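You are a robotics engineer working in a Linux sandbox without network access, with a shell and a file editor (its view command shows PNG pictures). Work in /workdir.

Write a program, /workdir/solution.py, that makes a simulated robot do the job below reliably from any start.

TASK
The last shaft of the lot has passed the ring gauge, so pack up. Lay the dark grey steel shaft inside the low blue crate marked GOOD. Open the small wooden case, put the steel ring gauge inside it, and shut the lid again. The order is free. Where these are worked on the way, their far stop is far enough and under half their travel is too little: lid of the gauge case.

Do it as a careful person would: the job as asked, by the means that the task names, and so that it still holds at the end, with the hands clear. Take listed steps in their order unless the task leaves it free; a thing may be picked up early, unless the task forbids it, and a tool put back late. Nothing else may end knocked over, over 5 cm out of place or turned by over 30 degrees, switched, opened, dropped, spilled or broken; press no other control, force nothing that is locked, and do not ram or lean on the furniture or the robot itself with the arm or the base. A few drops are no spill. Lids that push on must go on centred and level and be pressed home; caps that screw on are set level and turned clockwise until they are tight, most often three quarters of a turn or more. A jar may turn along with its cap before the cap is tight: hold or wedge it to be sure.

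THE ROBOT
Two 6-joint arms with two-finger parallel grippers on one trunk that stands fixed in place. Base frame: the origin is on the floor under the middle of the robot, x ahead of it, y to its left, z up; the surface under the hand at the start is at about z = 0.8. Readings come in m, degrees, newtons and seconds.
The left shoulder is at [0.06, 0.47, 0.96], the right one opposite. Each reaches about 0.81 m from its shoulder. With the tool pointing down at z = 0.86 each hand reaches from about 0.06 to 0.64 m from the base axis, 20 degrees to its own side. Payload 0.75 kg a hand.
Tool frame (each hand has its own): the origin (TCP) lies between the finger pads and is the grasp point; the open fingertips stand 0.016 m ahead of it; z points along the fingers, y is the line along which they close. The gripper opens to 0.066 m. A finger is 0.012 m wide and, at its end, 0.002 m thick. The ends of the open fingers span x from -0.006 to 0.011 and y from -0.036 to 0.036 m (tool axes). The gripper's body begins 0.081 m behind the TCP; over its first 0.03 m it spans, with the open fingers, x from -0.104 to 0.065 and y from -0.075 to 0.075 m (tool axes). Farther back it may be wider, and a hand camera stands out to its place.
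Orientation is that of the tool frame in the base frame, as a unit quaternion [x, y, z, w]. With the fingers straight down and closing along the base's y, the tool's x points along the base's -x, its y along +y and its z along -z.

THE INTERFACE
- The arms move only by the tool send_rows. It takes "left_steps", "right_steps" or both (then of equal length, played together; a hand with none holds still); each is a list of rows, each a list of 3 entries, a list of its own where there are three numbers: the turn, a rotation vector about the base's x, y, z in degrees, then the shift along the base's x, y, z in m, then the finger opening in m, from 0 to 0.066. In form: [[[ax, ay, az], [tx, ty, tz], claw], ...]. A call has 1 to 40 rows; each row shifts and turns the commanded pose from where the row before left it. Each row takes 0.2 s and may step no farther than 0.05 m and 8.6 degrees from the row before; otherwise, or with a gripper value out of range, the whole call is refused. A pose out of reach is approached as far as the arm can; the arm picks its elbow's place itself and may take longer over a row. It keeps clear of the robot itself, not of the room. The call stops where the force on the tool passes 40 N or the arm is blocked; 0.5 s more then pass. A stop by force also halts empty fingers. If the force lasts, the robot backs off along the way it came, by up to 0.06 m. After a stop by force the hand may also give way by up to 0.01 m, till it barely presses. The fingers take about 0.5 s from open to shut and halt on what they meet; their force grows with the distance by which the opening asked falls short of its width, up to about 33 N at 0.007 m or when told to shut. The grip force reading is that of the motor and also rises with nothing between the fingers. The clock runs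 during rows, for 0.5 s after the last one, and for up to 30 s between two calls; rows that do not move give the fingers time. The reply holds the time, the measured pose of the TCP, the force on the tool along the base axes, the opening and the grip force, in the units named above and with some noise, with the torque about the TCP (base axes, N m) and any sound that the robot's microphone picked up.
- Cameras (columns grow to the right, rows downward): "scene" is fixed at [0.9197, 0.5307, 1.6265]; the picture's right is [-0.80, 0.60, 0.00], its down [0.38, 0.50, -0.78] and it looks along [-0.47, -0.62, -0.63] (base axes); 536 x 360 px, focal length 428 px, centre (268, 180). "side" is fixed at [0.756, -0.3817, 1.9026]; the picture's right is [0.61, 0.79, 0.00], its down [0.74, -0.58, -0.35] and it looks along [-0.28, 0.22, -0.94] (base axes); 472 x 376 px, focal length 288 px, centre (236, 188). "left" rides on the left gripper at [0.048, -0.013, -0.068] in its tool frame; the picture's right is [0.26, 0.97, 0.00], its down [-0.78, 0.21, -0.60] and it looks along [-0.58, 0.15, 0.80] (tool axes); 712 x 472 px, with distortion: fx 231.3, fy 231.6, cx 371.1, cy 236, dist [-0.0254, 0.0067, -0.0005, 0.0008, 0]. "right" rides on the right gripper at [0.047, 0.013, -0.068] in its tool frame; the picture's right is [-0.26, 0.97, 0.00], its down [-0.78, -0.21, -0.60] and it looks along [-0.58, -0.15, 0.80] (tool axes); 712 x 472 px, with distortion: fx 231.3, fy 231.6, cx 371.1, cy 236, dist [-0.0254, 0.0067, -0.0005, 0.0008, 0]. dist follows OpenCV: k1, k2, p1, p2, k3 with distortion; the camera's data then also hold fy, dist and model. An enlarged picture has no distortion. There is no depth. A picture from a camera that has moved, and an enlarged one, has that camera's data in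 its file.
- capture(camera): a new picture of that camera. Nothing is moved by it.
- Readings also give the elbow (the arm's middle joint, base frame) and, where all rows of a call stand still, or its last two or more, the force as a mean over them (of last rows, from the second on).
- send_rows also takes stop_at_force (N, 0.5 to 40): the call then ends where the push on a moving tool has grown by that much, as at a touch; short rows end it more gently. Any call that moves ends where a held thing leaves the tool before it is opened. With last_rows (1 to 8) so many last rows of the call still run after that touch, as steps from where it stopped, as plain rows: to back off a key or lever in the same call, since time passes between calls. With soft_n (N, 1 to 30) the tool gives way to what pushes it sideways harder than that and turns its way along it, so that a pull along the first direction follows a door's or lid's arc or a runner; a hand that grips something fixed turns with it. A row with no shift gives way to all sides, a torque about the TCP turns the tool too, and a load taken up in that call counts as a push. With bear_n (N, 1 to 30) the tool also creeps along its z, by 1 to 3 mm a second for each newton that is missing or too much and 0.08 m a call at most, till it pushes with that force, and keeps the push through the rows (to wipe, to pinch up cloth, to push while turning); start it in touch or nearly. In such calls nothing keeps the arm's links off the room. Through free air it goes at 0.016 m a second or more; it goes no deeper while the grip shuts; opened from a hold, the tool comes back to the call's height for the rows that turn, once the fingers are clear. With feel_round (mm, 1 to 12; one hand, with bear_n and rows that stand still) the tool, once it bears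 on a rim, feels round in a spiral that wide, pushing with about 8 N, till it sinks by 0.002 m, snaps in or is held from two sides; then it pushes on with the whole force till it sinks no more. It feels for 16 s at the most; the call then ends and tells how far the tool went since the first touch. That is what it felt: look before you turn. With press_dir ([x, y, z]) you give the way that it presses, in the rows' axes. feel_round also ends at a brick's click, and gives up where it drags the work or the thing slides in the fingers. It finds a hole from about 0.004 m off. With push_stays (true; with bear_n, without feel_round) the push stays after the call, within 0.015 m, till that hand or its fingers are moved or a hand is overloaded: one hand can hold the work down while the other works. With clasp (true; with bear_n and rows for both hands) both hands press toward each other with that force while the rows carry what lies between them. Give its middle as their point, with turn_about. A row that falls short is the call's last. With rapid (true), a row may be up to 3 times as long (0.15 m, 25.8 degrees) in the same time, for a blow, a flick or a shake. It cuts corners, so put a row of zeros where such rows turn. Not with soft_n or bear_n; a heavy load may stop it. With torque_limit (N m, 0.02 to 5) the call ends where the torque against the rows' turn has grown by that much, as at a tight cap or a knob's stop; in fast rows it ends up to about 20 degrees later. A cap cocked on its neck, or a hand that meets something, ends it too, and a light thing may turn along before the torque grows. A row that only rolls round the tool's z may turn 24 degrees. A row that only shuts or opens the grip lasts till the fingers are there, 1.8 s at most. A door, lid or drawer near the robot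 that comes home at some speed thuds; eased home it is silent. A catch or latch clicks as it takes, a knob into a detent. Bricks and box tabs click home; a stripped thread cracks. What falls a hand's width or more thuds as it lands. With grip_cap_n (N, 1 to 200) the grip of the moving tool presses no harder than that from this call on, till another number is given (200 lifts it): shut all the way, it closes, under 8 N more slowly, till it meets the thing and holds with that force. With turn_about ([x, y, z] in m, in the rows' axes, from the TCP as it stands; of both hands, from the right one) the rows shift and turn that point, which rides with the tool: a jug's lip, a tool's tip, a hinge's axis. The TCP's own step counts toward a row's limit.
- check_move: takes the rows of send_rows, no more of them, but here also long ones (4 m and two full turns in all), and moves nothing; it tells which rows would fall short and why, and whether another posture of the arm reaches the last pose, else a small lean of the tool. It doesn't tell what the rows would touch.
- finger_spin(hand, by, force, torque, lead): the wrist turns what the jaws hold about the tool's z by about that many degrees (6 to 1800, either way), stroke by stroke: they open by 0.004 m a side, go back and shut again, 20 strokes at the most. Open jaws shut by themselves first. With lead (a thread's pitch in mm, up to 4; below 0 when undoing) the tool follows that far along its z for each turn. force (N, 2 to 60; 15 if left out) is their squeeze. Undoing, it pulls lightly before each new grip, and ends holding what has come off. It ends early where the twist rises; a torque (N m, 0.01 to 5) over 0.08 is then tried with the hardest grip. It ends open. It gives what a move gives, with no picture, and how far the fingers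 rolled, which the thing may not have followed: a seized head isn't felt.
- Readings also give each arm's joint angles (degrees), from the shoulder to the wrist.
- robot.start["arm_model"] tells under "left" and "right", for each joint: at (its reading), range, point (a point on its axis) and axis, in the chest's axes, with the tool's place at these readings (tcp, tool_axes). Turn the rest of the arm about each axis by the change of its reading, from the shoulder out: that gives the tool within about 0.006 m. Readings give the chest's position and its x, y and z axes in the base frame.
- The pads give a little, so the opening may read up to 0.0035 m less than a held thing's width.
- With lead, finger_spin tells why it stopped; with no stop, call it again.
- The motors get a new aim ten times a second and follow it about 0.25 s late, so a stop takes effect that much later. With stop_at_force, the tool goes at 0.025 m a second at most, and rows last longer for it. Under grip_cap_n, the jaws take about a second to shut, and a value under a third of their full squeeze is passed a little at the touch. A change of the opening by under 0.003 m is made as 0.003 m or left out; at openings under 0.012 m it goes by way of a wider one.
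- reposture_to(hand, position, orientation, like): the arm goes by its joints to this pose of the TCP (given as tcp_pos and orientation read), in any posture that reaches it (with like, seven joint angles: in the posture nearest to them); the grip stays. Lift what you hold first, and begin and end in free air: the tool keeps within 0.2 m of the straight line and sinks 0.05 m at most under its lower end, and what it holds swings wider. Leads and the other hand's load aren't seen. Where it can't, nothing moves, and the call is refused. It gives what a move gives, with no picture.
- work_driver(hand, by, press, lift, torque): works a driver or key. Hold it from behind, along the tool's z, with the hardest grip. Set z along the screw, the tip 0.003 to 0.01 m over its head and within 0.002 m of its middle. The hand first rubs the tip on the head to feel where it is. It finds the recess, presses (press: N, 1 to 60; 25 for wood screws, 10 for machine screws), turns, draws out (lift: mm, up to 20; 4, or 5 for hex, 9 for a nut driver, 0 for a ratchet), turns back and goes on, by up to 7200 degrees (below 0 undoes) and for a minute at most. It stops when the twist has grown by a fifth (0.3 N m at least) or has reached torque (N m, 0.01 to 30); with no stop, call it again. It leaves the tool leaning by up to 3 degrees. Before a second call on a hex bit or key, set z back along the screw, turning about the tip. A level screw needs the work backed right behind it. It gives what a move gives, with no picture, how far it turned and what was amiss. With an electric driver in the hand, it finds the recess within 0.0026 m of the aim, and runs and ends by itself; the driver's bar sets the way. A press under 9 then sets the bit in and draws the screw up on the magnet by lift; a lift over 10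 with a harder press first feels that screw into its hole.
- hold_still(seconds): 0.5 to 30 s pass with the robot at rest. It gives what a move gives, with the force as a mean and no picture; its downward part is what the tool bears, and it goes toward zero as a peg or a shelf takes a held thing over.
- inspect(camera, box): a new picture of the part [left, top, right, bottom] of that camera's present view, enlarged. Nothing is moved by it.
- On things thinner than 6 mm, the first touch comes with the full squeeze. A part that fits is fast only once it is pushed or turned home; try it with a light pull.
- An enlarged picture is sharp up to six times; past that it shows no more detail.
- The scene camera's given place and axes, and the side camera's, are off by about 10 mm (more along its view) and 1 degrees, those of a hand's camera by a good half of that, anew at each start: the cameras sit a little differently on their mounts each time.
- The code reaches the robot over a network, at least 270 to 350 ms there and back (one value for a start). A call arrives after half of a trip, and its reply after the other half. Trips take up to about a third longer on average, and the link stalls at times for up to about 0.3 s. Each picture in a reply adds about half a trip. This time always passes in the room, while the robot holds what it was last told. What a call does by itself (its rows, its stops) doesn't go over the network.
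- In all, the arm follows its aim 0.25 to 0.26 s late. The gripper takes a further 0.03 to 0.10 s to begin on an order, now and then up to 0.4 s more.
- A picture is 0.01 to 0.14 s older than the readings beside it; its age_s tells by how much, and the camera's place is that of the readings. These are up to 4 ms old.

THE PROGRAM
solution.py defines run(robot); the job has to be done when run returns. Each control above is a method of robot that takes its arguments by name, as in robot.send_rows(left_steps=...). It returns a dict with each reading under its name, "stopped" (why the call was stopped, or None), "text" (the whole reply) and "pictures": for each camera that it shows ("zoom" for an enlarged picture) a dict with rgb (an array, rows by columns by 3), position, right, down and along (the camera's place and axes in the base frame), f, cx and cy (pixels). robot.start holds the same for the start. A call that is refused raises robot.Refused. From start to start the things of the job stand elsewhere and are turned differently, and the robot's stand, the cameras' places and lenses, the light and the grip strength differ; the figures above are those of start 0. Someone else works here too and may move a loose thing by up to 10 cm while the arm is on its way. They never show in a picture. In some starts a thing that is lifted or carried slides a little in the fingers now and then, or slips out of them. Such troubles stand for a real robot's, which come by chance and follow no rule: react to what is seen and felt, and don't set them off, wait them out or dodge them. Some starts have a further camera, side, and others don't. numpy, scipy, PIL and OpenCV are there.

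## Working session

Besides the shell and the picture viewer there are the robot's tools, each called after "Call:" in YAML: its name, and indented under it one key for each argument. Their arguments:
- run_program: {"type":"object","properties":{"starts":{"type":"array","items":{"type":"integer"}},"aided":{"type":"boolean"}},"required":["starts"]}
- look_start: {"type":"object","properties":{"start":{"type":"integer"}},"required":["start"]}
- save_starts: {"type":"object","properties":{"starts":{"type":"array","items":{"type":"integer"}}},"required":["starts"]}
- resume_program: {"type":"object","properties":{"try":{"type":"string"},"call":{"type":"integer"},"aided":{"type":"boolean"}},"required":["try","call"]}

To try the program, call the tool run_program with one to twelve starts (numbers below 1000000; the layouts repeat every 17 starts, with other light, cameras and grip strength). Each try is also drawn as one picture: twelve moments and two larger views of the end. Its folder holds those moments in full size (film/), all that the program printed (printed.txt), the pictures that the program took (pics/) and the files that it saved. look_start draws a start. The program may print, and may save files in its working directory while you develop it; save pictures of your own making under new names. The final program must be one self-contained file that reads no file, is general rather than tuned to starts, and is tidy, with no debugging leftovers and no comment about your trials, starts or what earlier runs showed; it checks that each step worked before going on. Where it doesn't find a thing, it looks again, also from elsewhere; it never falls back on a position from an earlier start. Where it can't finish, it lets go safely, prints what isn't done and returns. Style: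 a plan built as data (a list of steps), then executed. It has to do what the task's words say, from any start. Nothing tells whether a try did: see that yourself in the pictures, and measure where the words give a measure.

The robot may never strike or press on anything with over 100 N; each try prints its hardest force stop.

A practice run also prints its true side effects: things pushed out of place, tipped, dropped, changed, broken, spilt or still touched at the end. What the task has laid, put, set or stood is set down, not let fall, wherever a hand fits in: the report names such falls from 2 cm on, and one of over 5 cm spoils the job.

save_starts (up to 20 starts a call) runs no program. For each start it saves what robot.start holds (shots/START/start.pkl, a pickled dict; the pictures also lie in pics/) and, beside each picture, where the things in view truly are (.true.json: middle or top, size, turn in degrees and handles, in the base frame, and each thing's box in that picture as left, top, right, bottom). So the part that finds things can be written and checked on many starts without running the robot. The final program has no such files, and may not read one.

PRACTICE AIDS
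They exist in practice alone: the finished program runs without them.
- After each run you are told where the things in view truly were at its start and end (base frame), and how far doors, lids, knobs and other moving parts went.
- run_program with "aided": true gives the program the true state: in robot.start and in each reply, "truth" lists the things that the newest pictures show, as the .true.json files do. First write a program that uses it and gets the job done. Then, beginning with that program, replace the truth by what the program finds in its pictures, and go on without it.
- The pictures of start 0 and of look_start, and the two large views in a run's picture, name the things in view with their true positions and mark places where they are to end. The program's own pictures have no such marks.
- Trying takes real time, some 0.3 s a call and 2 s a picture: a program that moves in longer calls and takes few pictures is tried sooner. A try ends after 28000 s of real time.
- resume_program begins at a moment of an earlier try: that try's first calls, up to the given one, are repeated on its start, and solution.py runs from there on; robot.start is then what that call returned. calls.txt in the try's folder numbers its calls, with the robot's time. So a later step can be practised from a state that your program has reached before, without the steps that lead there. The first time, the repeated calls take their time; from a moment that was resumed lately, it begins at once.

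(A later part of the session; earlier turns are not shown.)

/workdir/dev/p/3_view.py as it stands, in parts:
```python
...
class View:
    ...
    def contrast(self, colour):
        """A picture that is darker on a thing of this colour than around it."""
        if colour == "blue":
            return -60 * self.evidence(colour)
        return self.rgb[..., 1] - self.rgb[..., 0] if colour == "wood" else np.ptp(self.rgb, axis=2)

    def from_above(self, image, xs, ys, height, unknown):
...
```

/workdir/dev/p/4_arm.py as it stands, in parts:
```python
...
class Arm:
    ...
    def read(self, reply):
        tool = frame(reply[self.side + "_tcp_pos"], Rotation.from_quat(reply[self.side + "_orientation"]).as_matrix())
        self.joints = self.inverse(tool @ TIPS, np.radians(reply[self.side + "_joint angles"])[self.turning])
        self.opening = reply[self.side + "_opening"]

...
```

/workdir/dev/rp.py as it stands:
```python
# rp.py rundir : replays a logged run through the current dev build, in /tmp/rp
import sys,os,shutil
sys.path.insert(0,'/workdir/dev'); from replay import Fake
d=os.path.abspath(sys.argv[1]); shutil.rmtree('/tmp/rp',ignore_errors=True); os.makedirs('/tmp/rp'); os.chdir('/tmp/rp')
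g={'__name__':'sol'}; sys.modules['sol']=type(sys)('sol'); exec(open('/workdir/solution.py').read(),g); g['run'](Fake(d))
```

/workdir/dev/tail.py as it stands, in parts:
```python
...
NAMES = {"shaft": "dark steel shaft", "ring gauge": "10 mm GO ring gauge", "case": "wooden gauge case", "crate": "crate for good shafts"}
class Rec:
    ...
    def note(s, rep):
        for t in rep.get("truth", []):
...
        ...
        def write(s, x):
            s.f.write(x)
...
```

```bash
        self.report = dict(outline=project(values, outline(values)[0]))  #DEV
        return share, belief

    def lids(self, thing, in_doubt):
        """The angles at which a thing's lid may stand."""
        known = self[thing][3] if thing in self else LID_SHUT
        others = (LID_SHUT, LID_OPEN) if thing is CASE and in_doubt else ()
        return [known] + [lid for lid in others if abs(lid - known) > 10 * DEG]

    def look(self, arm, thing, spot, in_doubt=False):
        """Seek a thing round a spot with a hand's camera and measure it; tells whether it is there."""
        view, area = arm.view(), (spot[:2] - 0.15, spot[:2] + 0.15)
        share, belief = self.measure(arm, view, thing) if (arm, thing) in self.seen else (0.0, None)
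        if share < 0.85:
            fits = [(share + 0.08, belief)]
            for lid in self.lids(thing, in_doubt):
                score, state = search(view, thing, area, self.level(thing, spot), lid)
                if thing in self:
                    state[2] = self[thing][2] + wrapped(state[2] - self[thing][2], np.pi)
                guesses = [state, state + (0, 0, np.pi, 0)] if thing is CASE else [state]
                fits += [self.measure(arm, view, thing, guess) for guess in guesses if score > 0.3]
            share, belief = max(fits, key=lambda fit: fit[0])
        if share < 0.65:
            return False
        self.belief.adopt(belief)
        self.seen.add((arm, thing))
        return True

    def survey(self, views, thing):
        """The states in which the fixed cameras see a thing, the likeliest first."""
        hits = [search(view, thing, thing.area, BENCH, lid) for view in views for lid in self.lids(thing, thing in self)]
        return [state for score, state in sorted(hits, key=lambda hit: -hit[0]) if score > 0.35]


# ---------------------------------------------------------------- choosing the hand's aims

@dataclass(frozen=True)
class Hold:
    width: tuple    # the least and the greatest opening that tell that the thing is held
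    gape: float     # the opening on the way to it
    release: float  # the opening that lets it go


HOLDS = {SHAFT: Hold((0.005, 0.013), 0.044, 0.024),
         RING: Hold((0.026, 0.035), 0.056, 0.044),
         CASE: Hold((0.024, 0.031), OPEN, 0.055)}
GRASP_HEIGHT = 0.005                        # the middle of the shaft and of the ring
PINCH = np.array([0.056, 0.0, 0.023])       # where the fingers pinch the tab, in the lid's frame
PITCHES = np.radians([0, 10, -10, 15, 20, -20, 25, 30, 35])
RELAY_COST = 3.0


def choose(arm, options, opening, obstacles, extra=0.0):
    """The cost and the number of the best option; each is a list of aims that the hand has to take."""
    points = gripper_points(opening)
    wanted = 0.003 - 0.25 * np.maximum(points[:, 2], -0.1)
    costs, best = arm.strain(options).max(1) + extra, (np.inf, 0)
    for k in np.argsort(costs)[:500]:
        if costs[k] >= best[0]:
            break
        room = (clearance(carried(options[k], points), obstacles) / wanted).min()
        if room > 0.2:
            best = min(best, (costs[k] + 10 * max(1 - room, 0) ** 2, k))
    return best


def choose_approach(scene, arm, thing, state, aims, extra, opening):
    """The cost and the best of some aims in a frame, for a hand that takes or leaves a thing there."""
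    aims = backed(aims, -GRASP_HEIGHT)
    there = aims_on(state, aims)
    options = np.stack([there, backed(there, 0.03), lifted(there, 0.06)], 1)
    cost, k = choose(arm, options, opening, scene.obstacles(without=thing), extra)
    return cost, aims[k]


def choose_grasp(scene, arm, thing, pitch):
    """The cost of taking the shaft or the ring at this pitch, and the aim in its frame."""
    height = scene.level(thing, scene[thing]) - BENCH + GRASP_HEIGHT
    yaws = (0, np.pi) if thing is SHAFT else np.arange(0, 360, 10) * DEG
    aims = grid([0], [0], [height], yaws, np.arange(-15, 16, 5) * DEG, [pitch])
    return choose_approach(scene, arm, thing, scene[thing], aims, (aims[:, 4] / (5 * DEG)) ** 2, HOLDS[thing].gape)


def choose_berth(scene, arm, thing, holder, pitch):
    """The cost of leaving a thing in a holder, and the aim in the holder's frame.

    With no holder, it is left on the bench between the arms."""
    if holder is CRATE:
        aims = grid(np.arange(-0.1, 0.02, 0.01), np.arange(-0.08, 0.081, 0.01), [CRATE_FLOOR + GRASP_HEIGHT],
                    np.arange(-70, 71, 5) * DEG, np.arange(-30, 31, 10) * DEG, [pitch])
        ends = np.abs(aims[:, :2]) + SHAFT_LENGTH / 2 * np.abs([np.cos(aims[:, 3]), np.sin(aims[:, 3])]).T
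        spare = (np.subtract(CRATE_INNER, (0.03, 0)) - ends).min(1)     # other shafts lie along an end wall
        aims, spare = aims[spare > 0.015], spare[spare > 0.015]
        extra = 3 * ramp(spare, 0.04, 0.015) ** 2 + (aims[:, 4] / (25 * DEG)) ** 2
    elif holder is CASE:
        aims = grid((0.002, 0.008), (-0.02, 0, 0.02), [CASE_FLOOR + GRASP_HEIGHT], np.arange(0, 360, 15) * DEG,
                    np.radians([-10, 0, 10]), pitch + np.radians([-10, 0, 10]))
        extra = (aims[:, 1] / 0.04) ** 2 + (np.hypot(aims[:, 4], aims[:, 5] - pitch) / (10 * DEG)) ** 2
    else:
        aims = grid(np.arange(0.33, 0.46, 0.025), np.arange(-0.2, 0.201, 0.025), [GRASP_HEIGHT],
                    np.arange(0, 360, 30) * DEG, [0], [0])
        covered = carried(lifted(aims, BENCH), box_edges(*thing.solids(0)[0][1:], spacing=0.03))
        room = clearance(covered, scene.obstacles(without=thing)[1:]).min(1)
        away = np.linalg.norm(aims[:, :2] - arm.shoulder[:2] * (1, -1), axis=1)
        extra = 10 * ramp(room, 0.07, 0.02) + 4 * ramp(away, 0.45, 0.65) + 10 * ramp(covered[..., 0].min(1), 0.3, 0.27)
        aims[:, 5] = pitch
    return choose_approach(scene, arm, thing, scene[holder], aims, extra, HOLDS[thing].release)


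def choose_route(scene, arms, thing, holder):
    """Which arm takes the thing, at what pitch, and whether to the holder or only to the other arm."""
    berths = {(arm, pitch): choose_berth(scene, arm, thing, holder, pitch)[0] for arm in arms for pitch in PITCHES}
    routes = []
    for (arm, pitch), berth in berths.items():
        grasp = choose_grasp(scene, arm, thing, pitch)[0]
        onward = RELAY_COST + min(cost for (other, _), cost in berths.items() if other is not arm)
        routes.append((grasp + berth, arm, pitch, holder))
        if grasp + onward < grasp + berth:
            routes.append((grasp + onward + choose_berth(scene, arm, thing, None, pitch)[0], arm, pitch, None))
    cost, *route = min(routes, key=lambda route: route[0])
    print("route %.1f" % cost, route[0].side, round(route[1] / DEG), route[2] and route[2].name)  #DEV
    if cost == np.inf:
        raise Trouble(f"the {thing.name} is out of reach")
    return route


def choose_swing(scene, arms, goal):
    """The arm that swings the lid to an angle, and its aims in the case's frame.

    The fingers close on the tab's sides, so that the tab turns between them as on a pivot."""
    arc = np.array([np.r_[placed(swing(angle), PINCH), 0, 0, 0] for angle in np.linspace(scene[CASE][3], goal, 9)])
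    turns = grid([0], [0], [0], (0, np.pi), np.arange(-10, 11, 5) * DEG, np.arange(-30, 31, 5) * DEG)
    paths = backed(arc + turns[:, None], -0.006)
    options = aims_on(scene[CASE], np.concatenate([paths[:, ::4], backed(paths[:, ::8], 0.03)], 1))
    obstacles, extra = scene.obstacles(lid=LID_SHUT), (turns[:, 4] / (5 * DEG)) ** 2
    cost, k, arm = min(((*choose(arm, options, HOLDS[CASE].release, obstacles, extra), arm) for arm in arms),
                       key=lambda plan: plan[0])
    print("swing %.1f" % cost, arm.side, np.degrees(turns[k, 3:]))  #DEV
    if cost == np.inf:
        raise Trouble("the lid is out of reach")
    return arm, paths[k]


def choose_outlook(scene, arm, thing, spot):
    """An aim from which the hand's camera sees a thing at this spot, if there is one."""
    azimuth = np.arctan2(*(spot[:2] - arm.shoulder[:2])[::-1])
    aims = grid(spot[:1], spot[1:2], [BENCH], azimuth + np.radians([0, -45, 45]), [0], np.arange(0, 60, 3) * DEG)
    aims = np.vstack([backed(aims, thing.sight[0] + farther, thing.sight[1]) for farther in (0, 0.04)])
    target = np.r_[spot[:2], scene.level(thing, spot) + thing.height]
    sight_lines = target + np.linspace(0.15, 1, 30)[:, None] * (carried(aims, [arm.mount[:3, 3]]) - target)
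    hidden = ramp(clearance(sight_lines, scene.obstacles(without=thing)).min(1), 0.02, 0)
    extra = 8 * hidden + (np.arange(len(aims)) >= len(aims) / 2)
    cost, k = choose(arm, aims[:, None], OPEN, scene.obstacles(without=arm.load), extra)
    return aims[k] if cost < np.inf else None


# ---------------------------------------------------------------- the job

class Job:
    def __init__(self, robot):
        self.robot, self.scene = robot, Scene()
        self.arms = [Arm(robot, side, self.scene.belief) for side in ("left", "right")]
        self.destination = None     # of the thing that is being carried

    # -------- moving

    def cross(self, arm, goal, within):
        """Go up, across and down, as low as clears everything."""
        start, obstacles = arm.aim(), self.scene.obstacles(without=arm.load)
        points = np.vstack([gripper_points(arm.claw)] + ([arm.load_points] if arm.load else []))
        for height in max(start[2], goal[2]) + np.arange(0, 0.25, 0.015):
            above = [lifted(aim, height - aim[2]) for aim in (start, goal)]
            if clearance(carried(arm.way(*above), points), obstacles).min() > 0.022:
                break
        arm.move(*above, goal, within=within)

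    def park(self, arm):
        if not arm.parked:
            self.cross(arm, np.array([0.33, 0.9 * arm.shoulder[1], BENCH + 0.2, 0, 0, arm.pitch if arm.load else 0]), 0.03)
            arm.parked = True

    def travel(self, arm, goal, within=0.006):
        for other in self.arms:
            if other is not arm:
                self.park(other)
        self.cross(arm, goal, within)

    def lower(self, arm, aim, level, past):
        """Go down gently to where the fingertips should touch a surface, and a little past it."""
        aim = lifted(aim, max(level - carried(aim, gripper_points(arm.opening))[:, 2].min(), 0))
        arm.move(lifted(aim, 0.012), within=0.004)
        for _ in range(3):
            stopped = arm.follow([lifted(aim, -past)], stop_at_force=15)
            if arm.aim()[2] < aim[2] + (0.007 if stopped else 0.003):
                return
        if arm.aim()[2] > aim[2] + 0.007:
            raise Trouble(f"the {arm.side} hand did not get down")

    # -------- seeing

    def fixed_views(self):
        for arm in self.arms:
            self.park(arm)
        pictures = [self.robot.capture(camera=name)["pictures"][name]
                    for name in ("scene", "side") if name in self.robot.start["pictures"]]
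        return [View(picture, camera_pose(picture)) for picture in pictures]

    def spots(self, thing):
        """Where to seek a thing: where it was, where the fixed cameras see it, then all over."""
        if thing in self.scene:
            yield self.scene[thing]
        yield from self.scene.survey(self.fixed_views(), thing)[:2]
        yield from grid(*(np.arange(low + 0.16, high, 0.2) for low, high in zip(*thing.area)))

    def find(self, thing, arm=None):
        for spot in self.spots(thing):
            looker = arm or min(self.arms, key=lambda arm: np.linalg.norm(arm.shoulder[:2] - spot[:2]))
            outlook = choose_outlook(self.scene, looker, thing, spot)
            if outlook is not None:
                self.travel(looker, outlook, 0.02)
                if self.scene.look(looker, thing, spot, in_doubt=True):
                    return
        raise Missing(f"the {thing.name} was not found")

    def close_in(self, arm, thing, stations):
        """Go from aim to aim in a thing's frame, and measure the thing anew at each."""
        for k, station in enumerate(stations):
            state = self.scene[thing]
            if k == 0:
                self.travel(arm, aims_on(state, station))
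            else:
                arm.move(aims_on(state, station))
            if not self.scene.look(arm, thing, state):
                self.scene.seen.discard((arm, thing))
                raise Trouble(f"the {thing.name} is not where it was")
            moved = difference(stance(self.scene[thing]), stance(state))
            if np.linalg.norm(moved[:3]) > 0.025 or abs(moved[5]) > 12 * DEG:
                self.scene.seen.discard((arm, thing))
                raise Trouble(f"the {thing.name} has been moved")

    # -------- handling

    def pick(self, arm, thing, pitch):
        cost, aim = choose_grasp(self.scene, arm, thing, pitch)
        print("grasp %.1f" % cost, np.degrees(aim[3:]))  #DEV
        if cost == np.inf:
            raise Trouble(f"the {thing.name} is out of reach")
        arm.grip(HOLDS[thing].gape)
        self.close_in(arm, thing, [backed(aim, 0.05), backed(aim, 0.02)])
        state = self.scene[thing]
        level = self.scene.level(thing, state)
        self.lower(arm, aims_on(state, aim), level, 0.0)
        arm.grip(0)
        if not HOLDS[thing].width[0] < arm.opening < HOLDS[thing].width[1]:
            raise Trouble(f"the fingers missed the {thing.name}")
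        arm.load, arm.pitch = thing, pitch
        arm.load_points = local(arm.hand(), placed(stance(state, level), box_edges(*thing.solids(0)[0][1:])))
        arm.move(lifted(arm.aim(), 0.03), within=0.02)

    def put(self, arm, holder):
        thing = arm.load
        if holder and (arm, holder) not in self.scene.seen:
            self.find(holder, arm)
        cost, aim = choose_berth(self.scene, arm, thing, holder, arm.pitch)
        print("berth %.1f" % cost, aim[:3] * 1000, np.degrees(aim[3:]))  #DEV
        if cost == np.inf:
            raise Trouble(f"there is no place within reach for the {thing.name}")
        if holder:
            self.close_in(arm, holder, [lifted(aim, 0.045) if holder is CASE else aim + (-0.16, 0, 0.1, 0, 0, 0)])
        there = aims_on(self.scene[holder], aim)
        self.travel(arm, lifted(there, 0.03), 0.015)
        self.lower(arm, there, self.scene.level(thing, there), 0.002)
        self.let_go(arm)

    def let_go(self, arm):
        """Open the fingers, note where their load is, and draw the hand back."""
        thing, arm.load = arm.load, None
        if thing:
            self.scene.expect(thing, np.r_[arm.aim()[[0, 1, 3]], 0])
        arm.grip(HOLDS[thing].release if thing else max(arm.claw, min(arm.opening + 0.02, OPEN)))
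        arm.move(backed(arm.aim(), 0.02), lifted(backed(arm.aim(), 0.02), 0.03), within=0.02)

    # -------- the steps and their checks

    def get_ready(self):
        for arm in self.arms:
            self.park(arm)
            arm.calibrate()
        views = self.fixed_views()
        for thing in THINGS:
            for state in self.scene.survey(views, thing)[:1]:
                self.scene.expect(thing, state)
        self.find(CRATE)

    def is_ready(self):
        return any(thing is CRATE for _, thing in self.scene.seen)

    def transfer(self, thing, holder):
        arm = next((arm for arm in self.arms if arm.load is thing), None)
        if arm is None:
            arm, pitch, self.destination = choose_route(self.scene, self.arms, thing, holder)
            for part in (self.destination, thing):
                if part and (arm, part) not in self.scene.seen:
                    self.find(part, arm)
            if STAND in self.scene and np.linalg.norm(self.scene[STAND][:2] - self.scene[thing][:2]) < 0.22:
                self.scene.look(arm, STAND, self.scene[STAND])
            self.pick(arm, thing, pitch)
        self.put(arm, self.destination)

    def is_inside(self, thing, holder):
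        if any(arm.load is thing for arm in self.arms):
            return False
        self.find(thing)
        return self.scene.holder_at(self.scene[thing]) is holder

    def swing_lid(self, goal):
        arm, path = choose_swing(self.scene, self.arms, max(goal, 2 * DEG))
        if (arm, CASE) not in self.scene.seen:
            self.find(CASE, arm)
        arm.grip(HOLDS[CASE].gape)
        self.close_in(arm, CASE, [backed(path[0], 0.05), backed(path[0], 0.02)])
        state = self.scene[CASE]
        arm.move(aims_on(state, path[0]), within=0.0015)
        arm.grip(0, force=5)
        for angle, aim in zip(np.linspace(state[3], goal, len(path))[1:], aims_on(state, path[1:])):
            if not HOLDS[CASE].width[0] < arm.opening < HOLDS[CASE].width[1] or arm.follow([aim]):
                break
            self.scene.expect(CASE, np.r_[state[:3], angle])
        arm.grip(HOLDS[CASE].release)
        arm.move(backed(arm.aim(), 0.04), within=0.02)

    def lid_is(self, goal):
        self.find(CASE)
        return abs(self.scene[CASE][3] - goal) < (3 if goal == LID_SHUT else 12) * DEG

    def withdraw(self):
        for arm in self.arms:
            self.park(arm)

    def hands_are_clear(self):
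        return all(arm.parked for arm in self.arms)

    # -------- trouble

    def recover(self, give_up=False):
        """Get each hand that is at work into free air; giving up, it first sets its load down."""
        for arm in self.arms:
            holding = arm.load and arm.opening > HOLDS[arm.load].width[0]
            if holding and give_up:
                self.put(arm, None)
            elif holding:
                arm.move(lifted(arm.aim(), 0.02), within=0.02)
            elif arm.load or not arm.parked:
                self.let_go(arm)


@dataclass(frozen=True)
class Step:
    words: str
    act: Callable           # does it
    is_done: Callable       # looks whether it is done
    arguments: tuple = ()
    needs: str = None       # the step without which it makes no sense


PLAN = [
    Step("look over the bench", Job.get_ready, Job.is_ready),
    Step("lay the shaft in the crate", Job.transfer, Job.is_inside, (SHAFT, CRATE), needs="look over the bench"),
    Step("open the case", Job.swing_lid, Job.lid_is, (LID_OPEN,)),
    Step("put the ring gauge in the case", Job.transfer, Job.is_inside, (RING, CASE), needs="open the case"),
    Step("shut the case", Job.swing_lid, Job.lid_is, (LID_SHUT,), needs="open the case"),
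    Step("draw the hands back", Job.withdraw, Job.hands_are_clear),
]
TRIES = 7


def execute(job, step):
    """Work at a step till it is seen to be done; tells whether it is."""
    troubles = (Trouble, job.robot.Refused)
    for tries_left in range(TRIES, -1, -1):
        try:
            if step.is_done(job, *step.arguments):
                return True
            if tries_left:
                step.act(job, *step.arguments)
        except troubles as trouble:
            print(f"{step.words}: {trouble}")
            with suppress(*troubles):
                job.recover()
            if isinstance(trouble, Missing):
                break
    with suppress(*troubles):
        job.recover(give_up=True)
    return False


def run(robot):
    job, undone = Job(robot), []
    for step in PLAN:
        print("STEP", step.words)  #DEV
        if step.needs in undone or not execute(job, step):
            undone.append(step.words)
    print("Not done: " + "; ".join(undone) if undone else "All is packed up.")
E
python3 - <<'E'
p='/workdir/dev/p/1_geo.py'; s=open(p).read()
s=s.replace("from dataclasses import dataclass","from contextlib import suppress\nfrom dataclasses import dataclass")
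s=s.replace('''    """A step did not go as planned."""
''','''    """A step did not go as planned."""


class Missing(Trouble):
    """A thing is nowhere to be seen."""
''')
open(p,'w').write(s)
p='/workdir/dev/p/4_arm.py'; s=open(p).read()
s=s.replace('''    def renew(self, key''','''    def adopt(self, other):
        self.slots, self.mean, self.covariance = other.slots, other.mean, other.covariance

    def renew(self, key''')
s=s.replace('''        self.parked = False
        return self.send(rows, **options)
''','''        self.parked = False
        stopped = self.send(rows, **options)
        if self.load and self.opening < 0.004:
            raise Trouble(f"the {self.load.name} slipped out of the fingers")
        return stopped
''')
open(p,'w').write(s)
E
cat > dev/build.sh <<'E'
cd /workdir
if [ "$1" = final ]; then cat dev/p/[0-9]_*.py | grep -v '#DEV' > solution.py; else cat dev/p/[0-9]_*.py dev/tail.py > solution.py; fi
python3 -m py_compile solution.py && wc -l solution.py
E
cat > dev/tail.py <<'E'


# ================= development only
import sys, pickle, os, traceback, time
np.set_printoptions(precision=1, suppress=True, linewidth=200)
TRUTH = {}; REC = None
NAMES = {"shaft": "dark steel shaft", "ring gauge": "10 mm GO ring gauge", "case": "wooden gauge case", "crate": "crate for good shafts"}
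class Rec:
    def __init__(s, r):
        s.r, s.start, s.Refused, s.log, s.n, s.last = r, r.start, r.Refused, [], 0, r.start
        s.note(r.start)
    def note(s, rep):
        for t in rep.get("truth", []):
            old = TRUTH.setdefault(t["name"], {})
            if t["name"] in NAMES.values():
                a, b = (old.get("centre") or old.get("top")), (t.get("centre") or t.get("top"))
                if a and b and np.linalg.norm(np.subtract(a, b)) > 0.004: print("   TRUTH", t["name"][-10:], a, "->", b, "yaw", old.get("yaw"), t.get("yaw"))
            old.update(t)
    def __getattr__(s, name):
        def call(**kw):
            rep = getattr(s.r, name)(**kw); s.note(rep); s.log.append((name, kw, rep))
            if name != "capture":
                s.last = rep
                for l in rep["text"].split("\n"):
                    if "short" in l or "sound" in l: print("   !", l[:200])
            else: s.n += 1
            return rep
        return call
_follow, _measure, _grip, _run, _search, _cal, _send = Arm.follow, Scene.measure, Arm.grip, run, search, Arm.calibrate, Arm.send
def fa(a): return "[%.0f %.0f %.0f | %.0f %.0f %.0f]" % (*(a[:3] * 1000), *np.degrees(a[3:]))
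def follow(s, aims, **kw):
    try: return _follow(s, aims, **kw)
    finally:
        e = s.aim() - aims[-1]; e[3:] = wrapped(e[3:]); L = REC.last
        print("  t%.0f" % L["time_s"], "c%d" % len(REC.log), s.side[0], "->", fa(aims[-1]), "e", e[:3] * 1000, "F", np.round(L[s.side + "_contact_force"]).astype(int), "op %.1f" % (s.opening * 1000), "G" if kw else "", "STOP " + L["stopped"][:90] if L["stopped"] else "")
def grip(s, *a, **kw):
    r = _grip(s, *a, **kw); L = REC.last
    print("  grip", s.side[0], a, "op %.1f" % (s.opening * 1000), "gf", L[s.side + "_grasp_force"], "F", np.round(L[s.side + "_contact_force"]).astype(int), fa(s.aim()), "STOP " + L["stopped"][:90] if L["stopped"] else ""); return r
def calibrate(s):
    r = _cal(s); print("  mount", s.side, r); return r
def search(view, thing, *a, **kw):
    r = _search(view, thing, *a, **kw); print("  search", thing.name, "%.2f" % r[0], np.round(r[1][:2] * 1000), "%.0f %.0f" % tuple(np.degrees(r[1][2:4]))); return r
def describe(b, thing):
    out = "at %s yaw %.1f" % (b[:2] * 1000, np.degrees(b[2])) + (" lid %.1f" % np.degrees(b[3]) if thing is CASE else "")
    t = TRUTH.get(NAMES.get(thing.name))
    if t:
        out += " off %s" % ((b[:2] - (t.get("centre") or t["top"])[:2]) * 1000)
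        if thing is not RING: out += " %.1f" % np.degrees(wrapped(b[2] - np.radians(t["yaw"] - (0 if thing is SHAFT else 90)), 2 * np.pi if thing is CASE else np.pi))
        if thing is CASE: out += " truelid %s" % TRUTH.get("lid of the gauge case", {}).get("now")
    return out
COUNT = {}
def measure(s, arm, view, thing, guess=None, *a, **kw):
    r = _measure(s, arm, view, thing, guess, *a, **kw); o = s.report["outline"]; n = REC.n
    COUNT[n] = k = COUNT.get(n, 0) + 1
    im = cv2.resize(view.lens["rgb"][..., ::-1], None, fx=2, fy=2, interpolation=cv2.INTER_CUBIC)
    for u, v in o: cv2.circle(im, (int(round(2 * u + .5)), int(round(2 * v + .5))), 2, (255, 0, 255), -1)
    os.makedirs("ov", exist_ok=True); cv2.imwrite("ov/%02d_%d_%s.jpg" % (n, k, thing.name[:4]), im, [1, 80])
    print("M#%d_%d" % (n, k), arm.side[0], thing.name[:5], "stay" if guess is None else "free", "%.2f" % r[0], describe(r[1][thing], thing), "dz %.1f" % (1000 * (arm.hand(r[1].marginal(arm.errors)[0])[2, 3] - arm.hand()[2, 3])))
    return r
Arm.follow, Scene.measure, Arm.grip, Arm.calibrate = follow, measure, grip, calibrate
def run(robot):
    global REC
    class Tee:
        def __init__(s): s.f, s.o = open("out.txt", "w"), sys.stdout
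        def write(s, x):
            s.f.write(x)
            if x.startswith(tuple(p.words + ":" for p in PLAN) + ("Not done",)): s.o.write(x + "\n")
        def flush(s): s.f.flush()
    sys.stdout = t = Tee(); REC = Rec(robot); t0 = time.process_time()
    try: _run(REC)
    except Exception: print(traceback.format_exc()); t.o.write("EXCEPTION\n")
    finally:
        print("cpu %.0f" % (time.process_time() - t0)); t.flush(); sys.stdout = t.o; pickle.dump((robot.start, REC.log), open("log.pkl", "wb"))
E
bash dev/build.sh; export OMP_NUM_THREADS=1 OPENBLAS_NUM_THREADS=1; time python3 dev/rp.py runs/013_start0; cut -c1-150 /tmp/rp/out.txt | sed 's/  */ /g' | head -50; df -h /workdir | tail -1; du -sh runs/013_start0
```

```text
1238 solution.py
EXCEPTION
STEP look over the bench
 t5 c1 l -> [330 423 1000 | 0 0 0] e [-0.6 -0.5 -0.1] F [ 2 -1 7] op 66.0 
 mount left 1.0
 t10 c3 r -> [330 -423 1000 | 0 0 0] e [-0.4 -0.1 -0.1] F [0 1 7] op 66.0 
 mount right 1.0
 search shaft 0.84 [ 372. -192.] 70 0
 search shaft 0.82 [ 372. -202.] 69 0
 search ring gauge 0.97 [441. -4.] 0 0
 search ring gauge 0.93 [447. -9.] 0 0
 search case 0.46 [285. 168.] 76 0
 search case 0.92 [297. 171.] 248 0
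 search crate 0.94 [ 740. -240.] 0 0
 search crate 1.00 [ 740. -260.] 0 0
 search dial stand 0.79 [612. 88.] 5 0
 search dial stand 0.94 [624. 80.] 0 0
 TRUTH ood shafts [0.73, -0.27, 0.814] -> [0.73, -0.27, 0.837] yaw -90.0 -90.0
 t18 c7 r -> [528 -326 998 | 17 0 6] e [-2.4 -1.4 -8.4] F [-11 -4 -2] op 66.0 
 TRUTH ood shafts [0.73, -0.27, 0.837] -> [0.73, -0.27, 0.814] yaw -90.0 -90.0
 search crate 0.66 [ 730. -260.] -3 0
M#5_1 r crate free 0.95 at [ 727.5 -266. ] yaw 0.8 off [-2.5 4. ] 0.8 dz -2.1
STEP lay the shaft in the crate
 TRUTH ood shafts [0.73, -0.27, 0.837] -> [0.73, -0.27, 0.814] yaw -90.0 -90.0
 t23 c9 r -> [335 -225 970 | 42 0 0] e [3.7 0.8 5.8] F [1 2 6] op 66.0 
 TRUTH ood shafts [0.73, -0.27, 0.837] -> [0.73, -0.27, 0.814] yaw -90.0 -90.0
 search shaft 0.99 [ 358. -208.] 70 0
M#6_1 r shaft free 0.86 at [ 355. -210.2] yaw 70.2 off [-8. 1.8] 0.2 dz -1.4
route 4.0 right 30 crate
grasp 1.5 [ 0. 0. 30.]
 TRUTH ood shafts [0.73, -0.27, 0.837] -> [0.73, -0.27, 0.814] yaw -90.0 -90.0
 grip r (0.044,) op 44.0 gf 0.1 F [-3 -2 -6] [337 -225 974 | 41 -0 1] 
 TRUTH ood shafts [0.73, -0.27, 0.837] -> [0.73, -0.27, 0.814] yaw -90.0 -90.0
 t30 c12 r -> [347 -231 844 | 70 0 30] e [ 1.1 -2.5 -0.6] F [2 0 5] op 44.0 
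 TRUTH ood shafts [0.73, -0.27, 0.837] -> [0.73, -0.27, 0.814] yaw -90.0 -90.0
M#7_1 r shaft stay 0.99 at [ 355.1 -210.4] yaw 69.8 off [-7.9 1.6] -0.2 dz 1.2
 TRUTH ood shafts [0.73, -0.27, 0.837] -> [0.73, -0.27, 0.814] yaw -90.0 -90.0
 t32 c14 r -> [352 -217 818 | 70 0 30] e [ 2.2 1.5 -0.1] F [-10 -7 5] op 44.0 
 TRUTH ood shafts [0.73, -0.27, 0.837] -> [0.73, -0.27, 0.814] yaw -90.0 -90.0
M#8_1 r shaft stay 0.97 at [ 354.8 -211.2] yaw 69.9 off [-8.2 0.8] -0.1 dz 0.4
 TRUTH ood shafts [0.73, -0.27, 0.837] -> [0.73, -0.27, 0.814] yaw -90.0 -90.0
 t34 c16 r -> [356 -209 815 | 70 0 30] e [ 2.2 1. -0.3] F [-9 -8 5] op 44.0 
 TRUTH ood shafts [0.73, -0.27, 0.837] -> [0.73, -0.27, 0.814] yaw -90.0 -90.0
 t36 c17 r -> [356 -209 803 | 70 0 30] e [-1.2 -0.3 -0.5] F [2 0 6] op 44.0 G 
 TRUTH ood shafts [0.73, -0.27, 0.837] -> [0.73, -0.27, 0.814] yaw -90.0 -90.0
 grip r (0,) op 9.0 gf 33.0 F [ 1 -1 0] [355 -210 803 | 70 -0 30] 
 TRUTH teel shaft [0.362, -0.211, 0.805] -> [0.363, -0.211, 0.836] yaw 69.0 69.0
 TRUTH ood shafts [0.73, -0.27, 0.837] -> [0.73, -0.27, 0.814] yaw -90.0 -90.0
 t39 c19 r -> [355 -210 833 | 70 -0 30] e [0.7 0.5 0.9] F [ -1 0 -11] op 9.0 
berth 2.6 [-37.8 1.4 14.7] [ 50. -10. 30.]
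 TRUTH teel shaft [0.363, -0.211, 0.836] -> [0.532, -0.269, 0.908] yaw 69.0 51.0
 TRUTH ood shafts [0.73, -0.27, 0.837] -> [0.73, -0.27, 0.814] yaw -90.0 -90.0
/dev/vda        252G  2.0G   80G   3% /
74M	runs/013_start0
real	0m6.023s
user	0m5.534s
sys	0m0.341s
```

```bash
cd /workdir; python3 - <<'E'
p='/workdir/dev/p/3_view.py'; s=open(p).read()
s=s.replace('''        return self.rgb[..., 1] - self.rgb[..., 0] if colour == "wood" else np.ptp(self.rgb, axis=2)
''','''        greenness = self.rgb[..., 1] - self.rgb[..., 0]
        return greenness if colour == "wood" else np.abs(greenness)
''')
open(p,'w').write(s)
p='/workdir/dev/tail.py'; s=open(p).read()
a=s.index("    def note("); b=s.index("    def __getattr__")
s=s[:a]+'''    def note(s, rep):
        done = set()
        for t in rep.get("truth", []):
            old = TRUTH.setdefault(t["name"], {})
            if t["name"] in NAMES.values() and t["name"] not in done:
                done.add(t["name"]); b = np.array(t.get("centre") or t.get("top")); n = t["name"][-10:]
                side = next((k for k in ("left", "right") if k + "_tcp_pos" in rep and rep[k + "_opening"] < 0.033 and rep[k + "_grasp_force"] > 15 and np.linalg.norm(b - rep[k + "_tcp_pos"]) < 0.06), None)
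                if side:
                    rel = Rotation.from_quat(rep[side + "_orientation"]).inv().apply(b - rep[side + "_tcp_pos"]) * 1000
                    if old.get("rel") is None or np.linalg.norm(rel - old["rel"]) > 3: print("   INHAND", n, rel, "at", b * 1000, "t", rep.get("time_s")); old["rel"] = rel
                    old["pos"] = b
                elif "time_s" in rep:
                    if old.get("pos") is not None and np.linalg.norm((b - old["pos"])[:2 if "crate" in t["name"] else 3]) > 0.004: print("   MOVED", n, old["pos"] * 1000, "->", b * 1000, "yaw", old.get("yaw"), t.get("yaw"), "t", rep.get("time_s")); old["pos"] = b
                    old.setdefault("pos", b); old["rel"] = None
            old.update(t)
'''+s[b:]
open(p,'w').write(s)
E
bash dev/build.sh; export OMP_NUM_THREADS=1 OPENBLAS_NUM_THREADS=1; python3 dev/rp.py runs/013_start0; grep -v search /tmp/rp/out.txt | cut -c1-150 | sed 's/  */ /g' | sed -n 6,40p; python3 - <<'E'
import pickle
st,log=pickle.load(open('/workdir/runs/013_start0/log.pkl','rb'))
for n,k,r in log[19:22]:
    print(n, list(r.keys())[:6], [t for t in r.get('truth',[]) if 'shaft'==t['name'][-5:]])
E
```

```text
1247 solution.py
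EXCEPTION
 t18 c7 r -> [528 -326 998 | 17 0 6] e [-2.4 -1.4 -8.4] F [-11 -4 -2] op 66.0 
M#5_1 r crate free 0.95 at [ 727.5 -266. ] yaw 0.8 off [-2.5 4. ] 0.8 dz -2.1
STEP lay the shaft in the crate
 t23 c9 r -> [335 -225 970 | 42 0 0] e [3.7 0.8 5.8] F [1 2 6] op 66.0 
M#6_1 r shaft free 1.00 at [ 357.7 -209.1] yaw 70.3 off [-5.3 2.9] 0.3 dz 0.3
route 4.1 right 30 crate
grasp 1.5 [ 0. 0. 30.]
 grip r (0.044,) op 44.0 gf 0.1 F [-3 -2 -6] [338 -224 976 | 41 -0 1] 
 t30 c12 r -> [350 -230 844 | 70 0 30] e [ 0.3 -1.7 0.9] F [2 0 5] op 44.0 
M#7_1 r shaft stay 1.00 at [ 357.7 -209.2] yaw 70.2 off [-5.3 2.8] 0.2 dz 0.3
 t32 c14 r -> [355 -216 818 | 70 0 30] e [1.1 1.2 0.3] F [-10 -7 5] op 44.0 
M#8_1 r shaft stay 1.00 at [ 357.8 -209.3] yaw 70.2 off [-5.2 2.7] 0.2 dz -0.0
 t34 c16 r -> [359 -207 815 | 70 0 30] e [ 1.6 0.5 -0.3] F [-9 -8 5] op 44.0 
 t36 c17 r -> [359 -207 803 | 70 0 30] e [-1.7 -0.7 -0.7] F [2 0 6] op 44.0 G 
 INHAND teel shaft [ 2.9 0.7 14.1] at [ 362. -211. 805.] t 37.7
 grip r (0,) op 9.0 gf 33.0 F [ 1 -1 0] [358 -208 802 | 70 -0 30] 
 t39 c19 r -> [358 -208 832 | 70 -0 30] e [0.6 0.5 1.1] F [ -1 0 -11] op 9.0 
berth 2.7 [-37.8 1.4 14.7] [ 50. -10. 30.]
 INHAND teel shaft [ 5.6 -0.5 15.4] at [ 532. -269. 908.] t 43.2
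 t43 c20 r -> [530 -267 915 | 51 -10 30] e [-1.7 1.7 -9.3] F [-14 -3 -2] op 9.0 
 t43 c20 r -> [530 -267 915 | 51 -10 30] e [-1.7 1.7 -9.3] F [-14 -3 -2] op 9.0 
Traceback (most recent call last):
 File "<string>", line 1244, in run
 File "<string>", line 1164, in run
 File "<string>", line 1148, in execute
 File "<string>", line 1071, in transfer
 File "<string>", line 1032, in put
 File "<string>", line 993, in close_in
 File "<string>", line 949, in travel
 File "<string>", line 938, in cross
 File "<string>", line 667, in move
 File "<string>", line 1206, in follow
 File "<string>", line 659, in follow
 File "<string>", line 643, in send
 File "<string>", line 1195, in call
send_rows ['stopped', 'text', 'time_s', 'left_tcp_pos', 'left_orientation', 'left_contact_force'] [{'name': 'dark steel shaft', 'centre': [0.532, -0.269, 0.908], 'size': [0.25, 0.01, 0.01], 'yaw': 51.0, 'tilt': 9, 'foot_top_z': [0.902, 0.914]}, {'name': 'steel shaft', 'centre': [0.885, -0.27, 0.819], 'size': [0.25, 0.01, 0.01], 'yaw': -90.0, 'tilt': 0, 'foot_top_z': [0.814, 0.824]}, {'name': 'steel shaft', 'centre': [0.895, -0.27, 0.819], 'size': [0.25, 0.01, 0.01], 'yaw': -90.0, 'tilt': 24, 'foot_top_z': [0.812, 0.826]}, {'name': 'steel shaft', 'centre': [0.905, -0.27, 0.819], 'size': [0.25, 0.01, 0.01], 'yaw': -90.0, 'tilt': 25, 'foot_top_z': [0.812, 0.826]}, {'name': 'steel shaft', 'centre': [0.651, 0.494, 0.805], 'size': [0.25, 0.01, 0.01], 'yaw': 180.0, 'tilt': 5, 'foot_top_z': [0.8, 0.81]}, {'name': 'steel shaft', 'centre': [0.647, 0.525, 0.805], 'size': [0.25, 0.01, 0.01], 'yaw': 180.0, 'tilt': 29, 'foot_top_z': [0.798, 0.812]}, {'name': 'steel shaft', 'centre': [0.66, 0.504, 0.805], 'size': [0.25, 0.01, 0.01], 'yaw': 180.0, 'tilt': 18, 'foot_top_z': [0.799, 0.811]}]
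capture ['stopped', 'text', 'taken', 'truth', 'pictures'] [{'name': 'dark steel shaft', 'centre': [0.532, -0.269, 0.908], 'size': [0.25, 0.01, 0.01], 'yaw': 51.0, 'tilt': 9, 'foot_top_z': [0.902, 0.915]}, {'name': 'steel shaft', 'centre': [0.885, -0.27, 0.819], 'size': [0.25, 0.01, 0.01], 'yaw': -90.0, 'tilt': 0, 'foot_top_z': [0.814, 0.824]}, {'name': 'steel shaft', 'centre': [0.895, -0.27, 0.819], 'size': [0.25, 0.01, 0.01], 'yaw': -90.0, 'tilt': 24, 'foot_top_z': [0.812, 0.826]}, {'name': 'steel shaft', 'centre': [0.905, -0.27, 0.819], 'size': [0.25, 0.01, 0.01], 'yaw': -90.0, 'tilt': 25, 'foot_top_z': [0.812, 0.826]}, {'name': 'steel shaft', 'centre': [0.651, 0.494, 0.805], 'size': [0.25, 0.01, 0.01], 'yaw': 180.0, 'tilt': 5, 'foot_top_z': [0.8, 0.81]}, {'name': 'steel shaft', 'centre': [0.647, 0.525, 0.805], 'size': [0.25, 0.01, 0.01], 'yaw': 180.0, 'tilt': 29, 'foot_top_z': [0.798, 0.812]}, {'name': 'steel shaft', 'centre': [0.66, 0.504, 0.805], 'size': [0.25, 0.01, 0.01], 'yaw': 180.0, 'tilt': 18, 'foot_top_z': [0.799, 0.811]}, {'name': 'steel shaft', 'centre': [0.648, 0.545, 0.805], 'size': [0.25, 0.01, 0.01], 'yaw': 180.0, 'tilt': 27, 'foot_top_z': [0.798, 0.812]}]
send_rows ['stopped', 'text', 'time_s', 'left_tcp_pos', 'left_orientation', 'left_contact_force'] [{'name': 'dark steel shaft', 'centre': [0.696, -0.273, 0.846], 'size': [0.25, 0.01, 0.01], 'yaw': 50.0, 'tilt': 9, 'foot_top_z': [0.838, 0.854]}, {'name': 'steel shaft', 'centre': [0.885, -0.27, 0.819], 'size': [0.25, 0.01, 0.01], 'yaw': -90.0, 'tilt': 0, 'foot_top_z': [0.814, 0.824]}, {'name': 'steel shaft', 'centre': [0.895, -0.27, 0.819], 'size': [0.25, 0.01, 0.01], 'yaw': -90.0, 'tilt': 24, 'foot_top_z': [0.812, 0.826]}, {'name': 'steel shaft', 'centre': [0.905, -0.27, 0.819], 'size': [0.25, 0.01, 0.01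], 'yaw': -90.0, 'tilt': 25, 'foot_top_z': [0.812, 0.826]}, {'name': 'steel shaft', 'centre': [0.651, 0.494, 0.805], 'size': [0.25, 0.01, 0.01], 'yaw': 180.0, 'tilt': 5, 'foot_top_z': [0.8, 0.81]}, {'name': 'steel shaft', 'centre': [0.647, 0.525, 0.805], 'size': [0.25, 0.01, 0.01], 'yaw': 180.0, 'tilt': 29, 'foot_top_z': [0.798, 0.812]}]
```

```bash
cd /workdir; sed -i 's/print("   INHAND", n, rel, "at", b \* 1000, "t"/print("   INHAND", n, rel, "at", b * 1000, t.get("foot_top_z"), "t"/' dev/tail.py; bash dev/build.sh
cat > dev/s.sh <<'E'
# s.sh rundirs : key lines of the logs
for d in "$@"; do echo "== $d"; grep -E "^(STEP|route|swing|berth|grasp|cpu|Not|All|Trace|[a-z ]+: )|MOVED|STOP|!|Error" $d/out.txt | grep -v "force on the tool changed" | cut -c1-170 | sed 's/  */ /g; s/^STEP /\n/' | tr '\n' '|' | sed 's/||/\n/g'; echo; done
E
cat > dev/l.sh <<'E'
# l.sh rundir from to : the log, compact
sed -n "${2:-1},${3:-9999}p" $1/out.txt | cut -c1-170 | sed 's/  */ /g; s/\[ /[/g'
E
```

```text
1247 solution.py
```

Call:
run_program:
  starts: [1,2,3,5]
  aided: true

```text
start 1: the program ran to its end; ended at 334 s after 154 calls; force stops 0; side effects: none; picture: runs/014_start1/film.png
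truly, at the start (base frame, m): dark steel shaft middle [0.4, -0.077, 0.805], turned -57.0 degrees; crate for good shafts top [0.783, -0.318, 0.814], turned 88.0 degrees; lid of the gauge case middle [0.443, 0.23, 0.824], turned to -0.0 degrees (shut 0.0, open 105.0); 10 mm GO ring gauge middle [0.415, 0.085, 0.805], turned 143.0 degrees; gauge case top [0.442, 0.23, 0.806], turned 96.0 degrees; dial arm middle [0.588, 0.016, 0.925], turned to -0.0 degrees (shut 0.0, open 100.0); wooden gauge case middle [0.442, 0.23, 0.81], turned 96.0 degrees; steel shaft middle [0.608, -0.311, 0.819], turned 88.0 degrees; steel shaft middle [0.618, -0.312, 0.819], turned 88.0 degrees; steel shaft middle [0.629, -0.312, 0.819], turned 88.0 degrees
truly, at the end (base frame, m): dark steel shaft middle [0.4, -0.077, 0.805], turned -57.0 degrees; crate for good shafts top [0.783, -0.318, 0.814], turned 88.0 degrees; lid of the gauge case middle [0.403, 0.231, 0.824], turned to -0.0 degrees (shut 0.0, open 105.0); 10 mm GO ring gauge middle [0.402, 0.23, 0.811], turned -77.0 degrees; gauge case top [0.402, 0.231, 0.806], turned 96.0 degrees; wooden gauge case middle [0.402, 0.231, 0.81], turned 96.0 degrees; steel shaft middle [0.608, -0.311, 0.819], turned 88.0 degrees; steel shaft middle [0.618, -0.312, 0.819], turned 88.0 degrees; steel shaft middle [0.629, -0.312, 0.819], turned 88.0 degrees; steel shaft middle [0.647, 0.475, 0.805], turned 180.0 degrees; steel shaft middle [0.651, 0.444, 0.805], turned -180.0 degrees; steel shaft middle [0.648, 0.496, 0.805], turned -180.0 degrees; steel shaft middle [0.647, 0.506, 0.805], turned -180.0 degrees; steel shaft middle [0.659, 0.454, 0.805], turned -180.0 degrees; red-marked steel shaft middle [0.662, 0.465, 0.805], turned -180.0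 degrees; steel shaft middle [0.662, 0.486, 0.805], turned -180.0 degrees
truly, parts that move: lid of the gauge case turns from 0 (shut) to 105 (open) degrees: -0 at the start, -0 to 97.6 on the way, -0 at the end; dial arm turns from 0 (shut) to 100 (open) degrees: -0 at the start, -0 to -0 on the way, -0 at the end; dial needle turns from 0 (shut) to 576 (open) degrees: -0.1 at the start, -0.1 to -0.1 on the way, -0.1 at the end; dial plunger slides from 0 (shut) to 8 (open) mm: -0 at the start, -0 to -0 on the way, -0 at the end; sliding jaw of the caliper slides from 0 (shut) to 130 (open) mm: 20 at the start, 20 to 20 on the way, 20 at the end
lay the shaft in the crate: the shaft is not where it was
lay the shaft in the crate: the shaft has been moved
lay the shaft in the crate: the shaft has been moved
lay the shaft in the crate: the shaft has been moved
lay the shaft in the crate: the shaft has been moved
lay the shaft in the crate: the shaft has been moved
lay the shaft in the crate: the shaft has been moved
Not done: lay the shaft in the crate

start 2: the program ran to its end; ended at 239 s after 103 calls; force stops 0; side effects: none; picture: runs/014_start2/film.png
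truly, at the start (base frame, m): dark steel shaft middle [0.39, -0.239, 0.805], turned 15.0 degrees; crate for good shafts top [0.78, -0.32, 0.814], turned -90.0 degrees; lid of the gauge case middle [0.329, 0.037, 0.824], turned to -0.0 degrees (shut 0.0, open 105.0); 10 mm GO ring gauge middle [0.493, -0.163, 0.805], turned -97.0 degrees; gauge case top [0.328, 0.037, 0.806], turned 82.0 degrees; wooden gauge case middle [0.328, 0.037, 0.81], turned 82.0 degrees; dial needle middle [0.614, 0.02, 0.931], turned to -0.1 degrees (shut 0.0, open 576.0); dial arm middle [0.638, 0.016, 0.925], turned to -0.0 degrees (shut 0.0, open 100.0); dial plunger middle [0.625, 0.02, 0.874], slid to -0.0 (shut 0.0, open 0.008)
truly, at the end (base frame, m): dark steel shaft middle [0.763, -0.368, 0.819], turned 31.0 degrees; crate for good shafts top [0.78, -0.32, 0.814], turned -90.0 degrees; lid of the gauge case middle [0.313, 0.041, 0.824], turned to -0.0 degrees (shut 0.0, open 105.0); 10 mm GO ring gauge middle [0.324, 0.037, 0.811], turned 22.0 degrees; gauge case top [0.313, 0.041, 0.806], turned 83.0 degrees; right bench drawer middle [0.442, -0.48, 0.652], slid to 0.0 (shut 0.0, open 0.34); steel shaft middle [0.697, 0.475, 0.805], turned 180.0 degrees; steel shaft middle [0.701, 0.444, 0.805], turned 180.0 degrees; steel shaft middle [0.698, 0.495, 0.805], turned 180.0 degrees; steel shaft middle [0.697, 0.506, 0.805], turned 180.0 degrees; wooden gauge case middle [0.313, 0.041, 0.81], turned 83.0 degrees; steel shaft middle [0.709, 0.454, 0.805], turned 180.0 degrees; red-marked steel shaft middle [0.712, 0.465, 0.805], turned 180.0 degrees
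truly, parts that move: lid of the gauge case turns from 0 (shut) to 105 (open) degrees: -0 at the start, -0 to 96.7 on the way, -0 at the end; dial needle turns from 0 (shut) to 576 (open) degrees: -0.1 at the start, -0.1 to -0.1 on the way, -0.1 at the end; dial arm turns from 0 (shut) to 100 (open) degrees: -0 at the start, -0 to -0 on the way, -0 at the end; dial plunger slides from 0 (shut) to 8 (open) mm: -0 at the start, -0 to -0 on the way, -0 at the end; right bench drawer slides from 0 (shut) to 340 (open) mm: 0 at the start, 0 to 0 on the way, 0 at the end; digital scale tare button slides from 0 (shut) to 2 (open) mm: -0 at the start, -0 to -0 on the way, -0 at the end; sliding jaw of the caliper slides from 0 (shut) to 130 (open) mm: 20 at the start, 20 to 20 on the way, 20 at the end

start 3: the program ran to its end; ended at 228 s after 102 calls; force stops 0; side effects: none; picture: runs/014_start3/film.png
truly, at the start (base frame, m): dark steel shaft middle [0.433, -0.277, 0.805], turned -141.0 degrees; crate for good shafts top [0.78, -0.37, 0.814], turned -90.0 degrees; lid of the gauge case middle [0.359, 0.191, 0.824], turned to -0.0 degrees (shut 0.0, open 105.0); 10 mm GO ring gauge middle [0.532, -0.02, 0.805], turned -58.0 degrees; gauge case top [0.36, 0.191, 0.806], turned -72.0 degrees; wooden gauge case middle [0.36, 0.191, 0.81], turned -72.0 degrees; dial arm middle [0.638, -0.034, 0.925], turned to -0.0 degrees (shut 0.0, open 100.0); dial plunger middle [0.625, -0.03, 0.874], slid to -0.0 (shut 0.0, open 0.008)
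truly, at the end (base frame, m): dark steel shaft middle [0.758, -0.394, 0.819], turned -140.0 degrees; crate for good shafts top [0.78, -0.37, 0.814], turned -90.0 degrees; lid of the gauge case middle [0.356, 0.19, 0.824], turned to -0.0 degrees (shut 0.0, open 105.0); 10 mm GO ring gauge middle [0.355, 0.187, 0.811], turned 2.0 degrees; gauge case top [0.357, 0.19, 0.806], turned -72.0 degrees; wooden gauge case middle [0.357, 0.19, 0.81], turned -72.0 degrees; right bench drawer middle [0.443, -0.53, 0.652], slid to 0.0 (shut 0.0, open 0.34); steel shaft middle [0.697, 0.425, 0.805], turned 180.0 degrees; steel shaft middle [0.697, 0.456, 0.805], turned -180.0 degrees; steel shaft middle [0.698, 0.446, 0.805], turned -180.0 degrees; steel shaft middle [0.701, 0.394, 0.805], turned -180.0 degrees; yellow-marked steel shaft middle [0.707, 0.465, 0.805], turned 180.0 degrees; steel shaft middle [0.709, 0.404, 0.805], turned -180.0 degrees; red-marked steel shaft middle [0.712, 0.415, 0.805], turned -180.0 degrees; steel shaft middle [0.712, 0.436, 0.805], turned -180.0 degrees
truly, parts that move: lid of the gauge case turns from 0 (shut) to 105 (open) degrees: -0 at the start, -0 to 105 on the way, -0 at the end; dial arm turns from 0 (shut) to 100 (open) degrees: -0 at the start, -0 to -0 on the way, -0 at the end; dial plunger slides from 0 (shut) to 8 (open) mm: -0 at the start, -0 to -0 on the way, -0 at the end; left bench drawer slides from 0 (shut) to 340 (open) mm: 0 at the start, 0 to 0 on the way, 0 at the end; right bench drawer slides from 0 (shut) to 340 (open) mm: 0 at the start, 0 to 0 on the way, 0 at the end; dial needle turns from 0 (shut) to 576 (open) degrees: -0.1 at the start, -0.1 to -0.1 on the way, -0.1 at the end; digital scale tare button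 slides from 0 (shut) to 2 (open) mm: -0 at the start, -0 to -0 on the way, -0 at the end; sliding jaw of the caliper slides from 0 (shut) to 130 (open) mm: 20 at the start, 20 to 20 on the way, 20 at the end

start 5: the program ran to its end; ended at 206 s after 98 calls; force stops 0; side effects: none; picture: runs/014_start5/film.png
truly, at the start (base frame, m): dark steel shaft middle [0.329, -0.269, 0.805], turned 32.0 degrees; crate for good shafts top [0.73, -0.32, 0.814], turned -90.0 degrees; lid of the gauge case middle [0.434, 0.073, 0.824], turned to -0.0 degrees (shut 0.0, open 105.0); 10 mm GO ring gauge middle [0.353, -0.147, 0.805], turned -68.0 degrees; gauge case top [0.435, 0.073, 0.806], turned -136.0 degrees; wooden gauge case middle [0.435, 0.073, 0.81], turned -136.0 degrees; dial needle middle [0.564, 0.02, 0.931], turned to -0.1 degrees (shut 0.0, open 576.0); dial arm middle [0.588, 0.016, 0.925], turned to -0.0 degrees (shut 0.0, open 100.0); dial plunger middle [0.575, 0.02, 0.874], slid to -0.0 (shut 0.0, open 0.008)
truly, at the end (base frame, m): dark steel shaft middle [0.693, -0.323, 0.819], turned 51.0 degrees; crate for good shafts top [0.73, -0.32, 0.814], turned -90.0 degrees; lid of the gauge case middle [0.435, 0.073, 0.824], turned to -0.0 degrees (shut 0.0, open 105.0); 10 mm GO ring gauge middle [0.433, 0.076, 0.811], turned -58.0 degrees; gauge case top [0.435, 0.073, 0.806], turned -136.0 degrees; steel shaft middle [0.651, 0.444, 0.805], turned 180.0 degrees; steel shaft middle [0.647, 0.475, 0.805], turned 180.0 degrees; steel shaft middle [0.648, 0.495, 0.805], turned 180.0 degrees; steel shaft middle [0.647, 0.506, 0.805], turned 180.0 degrees; steel shaft middle [0.659, 0.454, 0.805], turned 180.0 degrees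; red-marked steel shaft middle [0.662, 0.465, 0.805], turned 180.0 degrees; reject crate middle [0.62, -0.64, 0.837], turned -90.0 degrees; steel shaft middle [0.662, 0.485, 0.805], turned 180.0 degrees; yellow-marked steel shaft middle [0.657, 0.515, 0.805], turned 180.0 degrees; wooden gauge case middle [0.435, 0.073, 0.81], turned -136.0 degrees
truly, parts that move: lid of the gauge case turns from 0 (shut) to 105 (open) degrees: -0 at the start, -0 to 105 on the way, -0 at the end; dial needle turns from 0 (shut) to 576 (open) degrees: -0.1 at the start, -0.1 to -0.1 on the way, -0.1 at the end; dial arm turns from 0 (shut) to 100 (open) degrees: -0 at the start, -0 to -0 on the way, -0 at the end; dial plunger slides from 0 (shut) to 8 (open) mm: -0 at the start, -0 to -0 on the way, -0 at the end; right bench drawer slides from 0 (shut) to 340 (open) mm: 0 at the start, 0 to 0 on the way, 0 at the end; sliding jaw of the caliper slides from 0 (shut) to 130 (open) mm: 20 at the start, 20 to 20 on the way, 20 at the end
```

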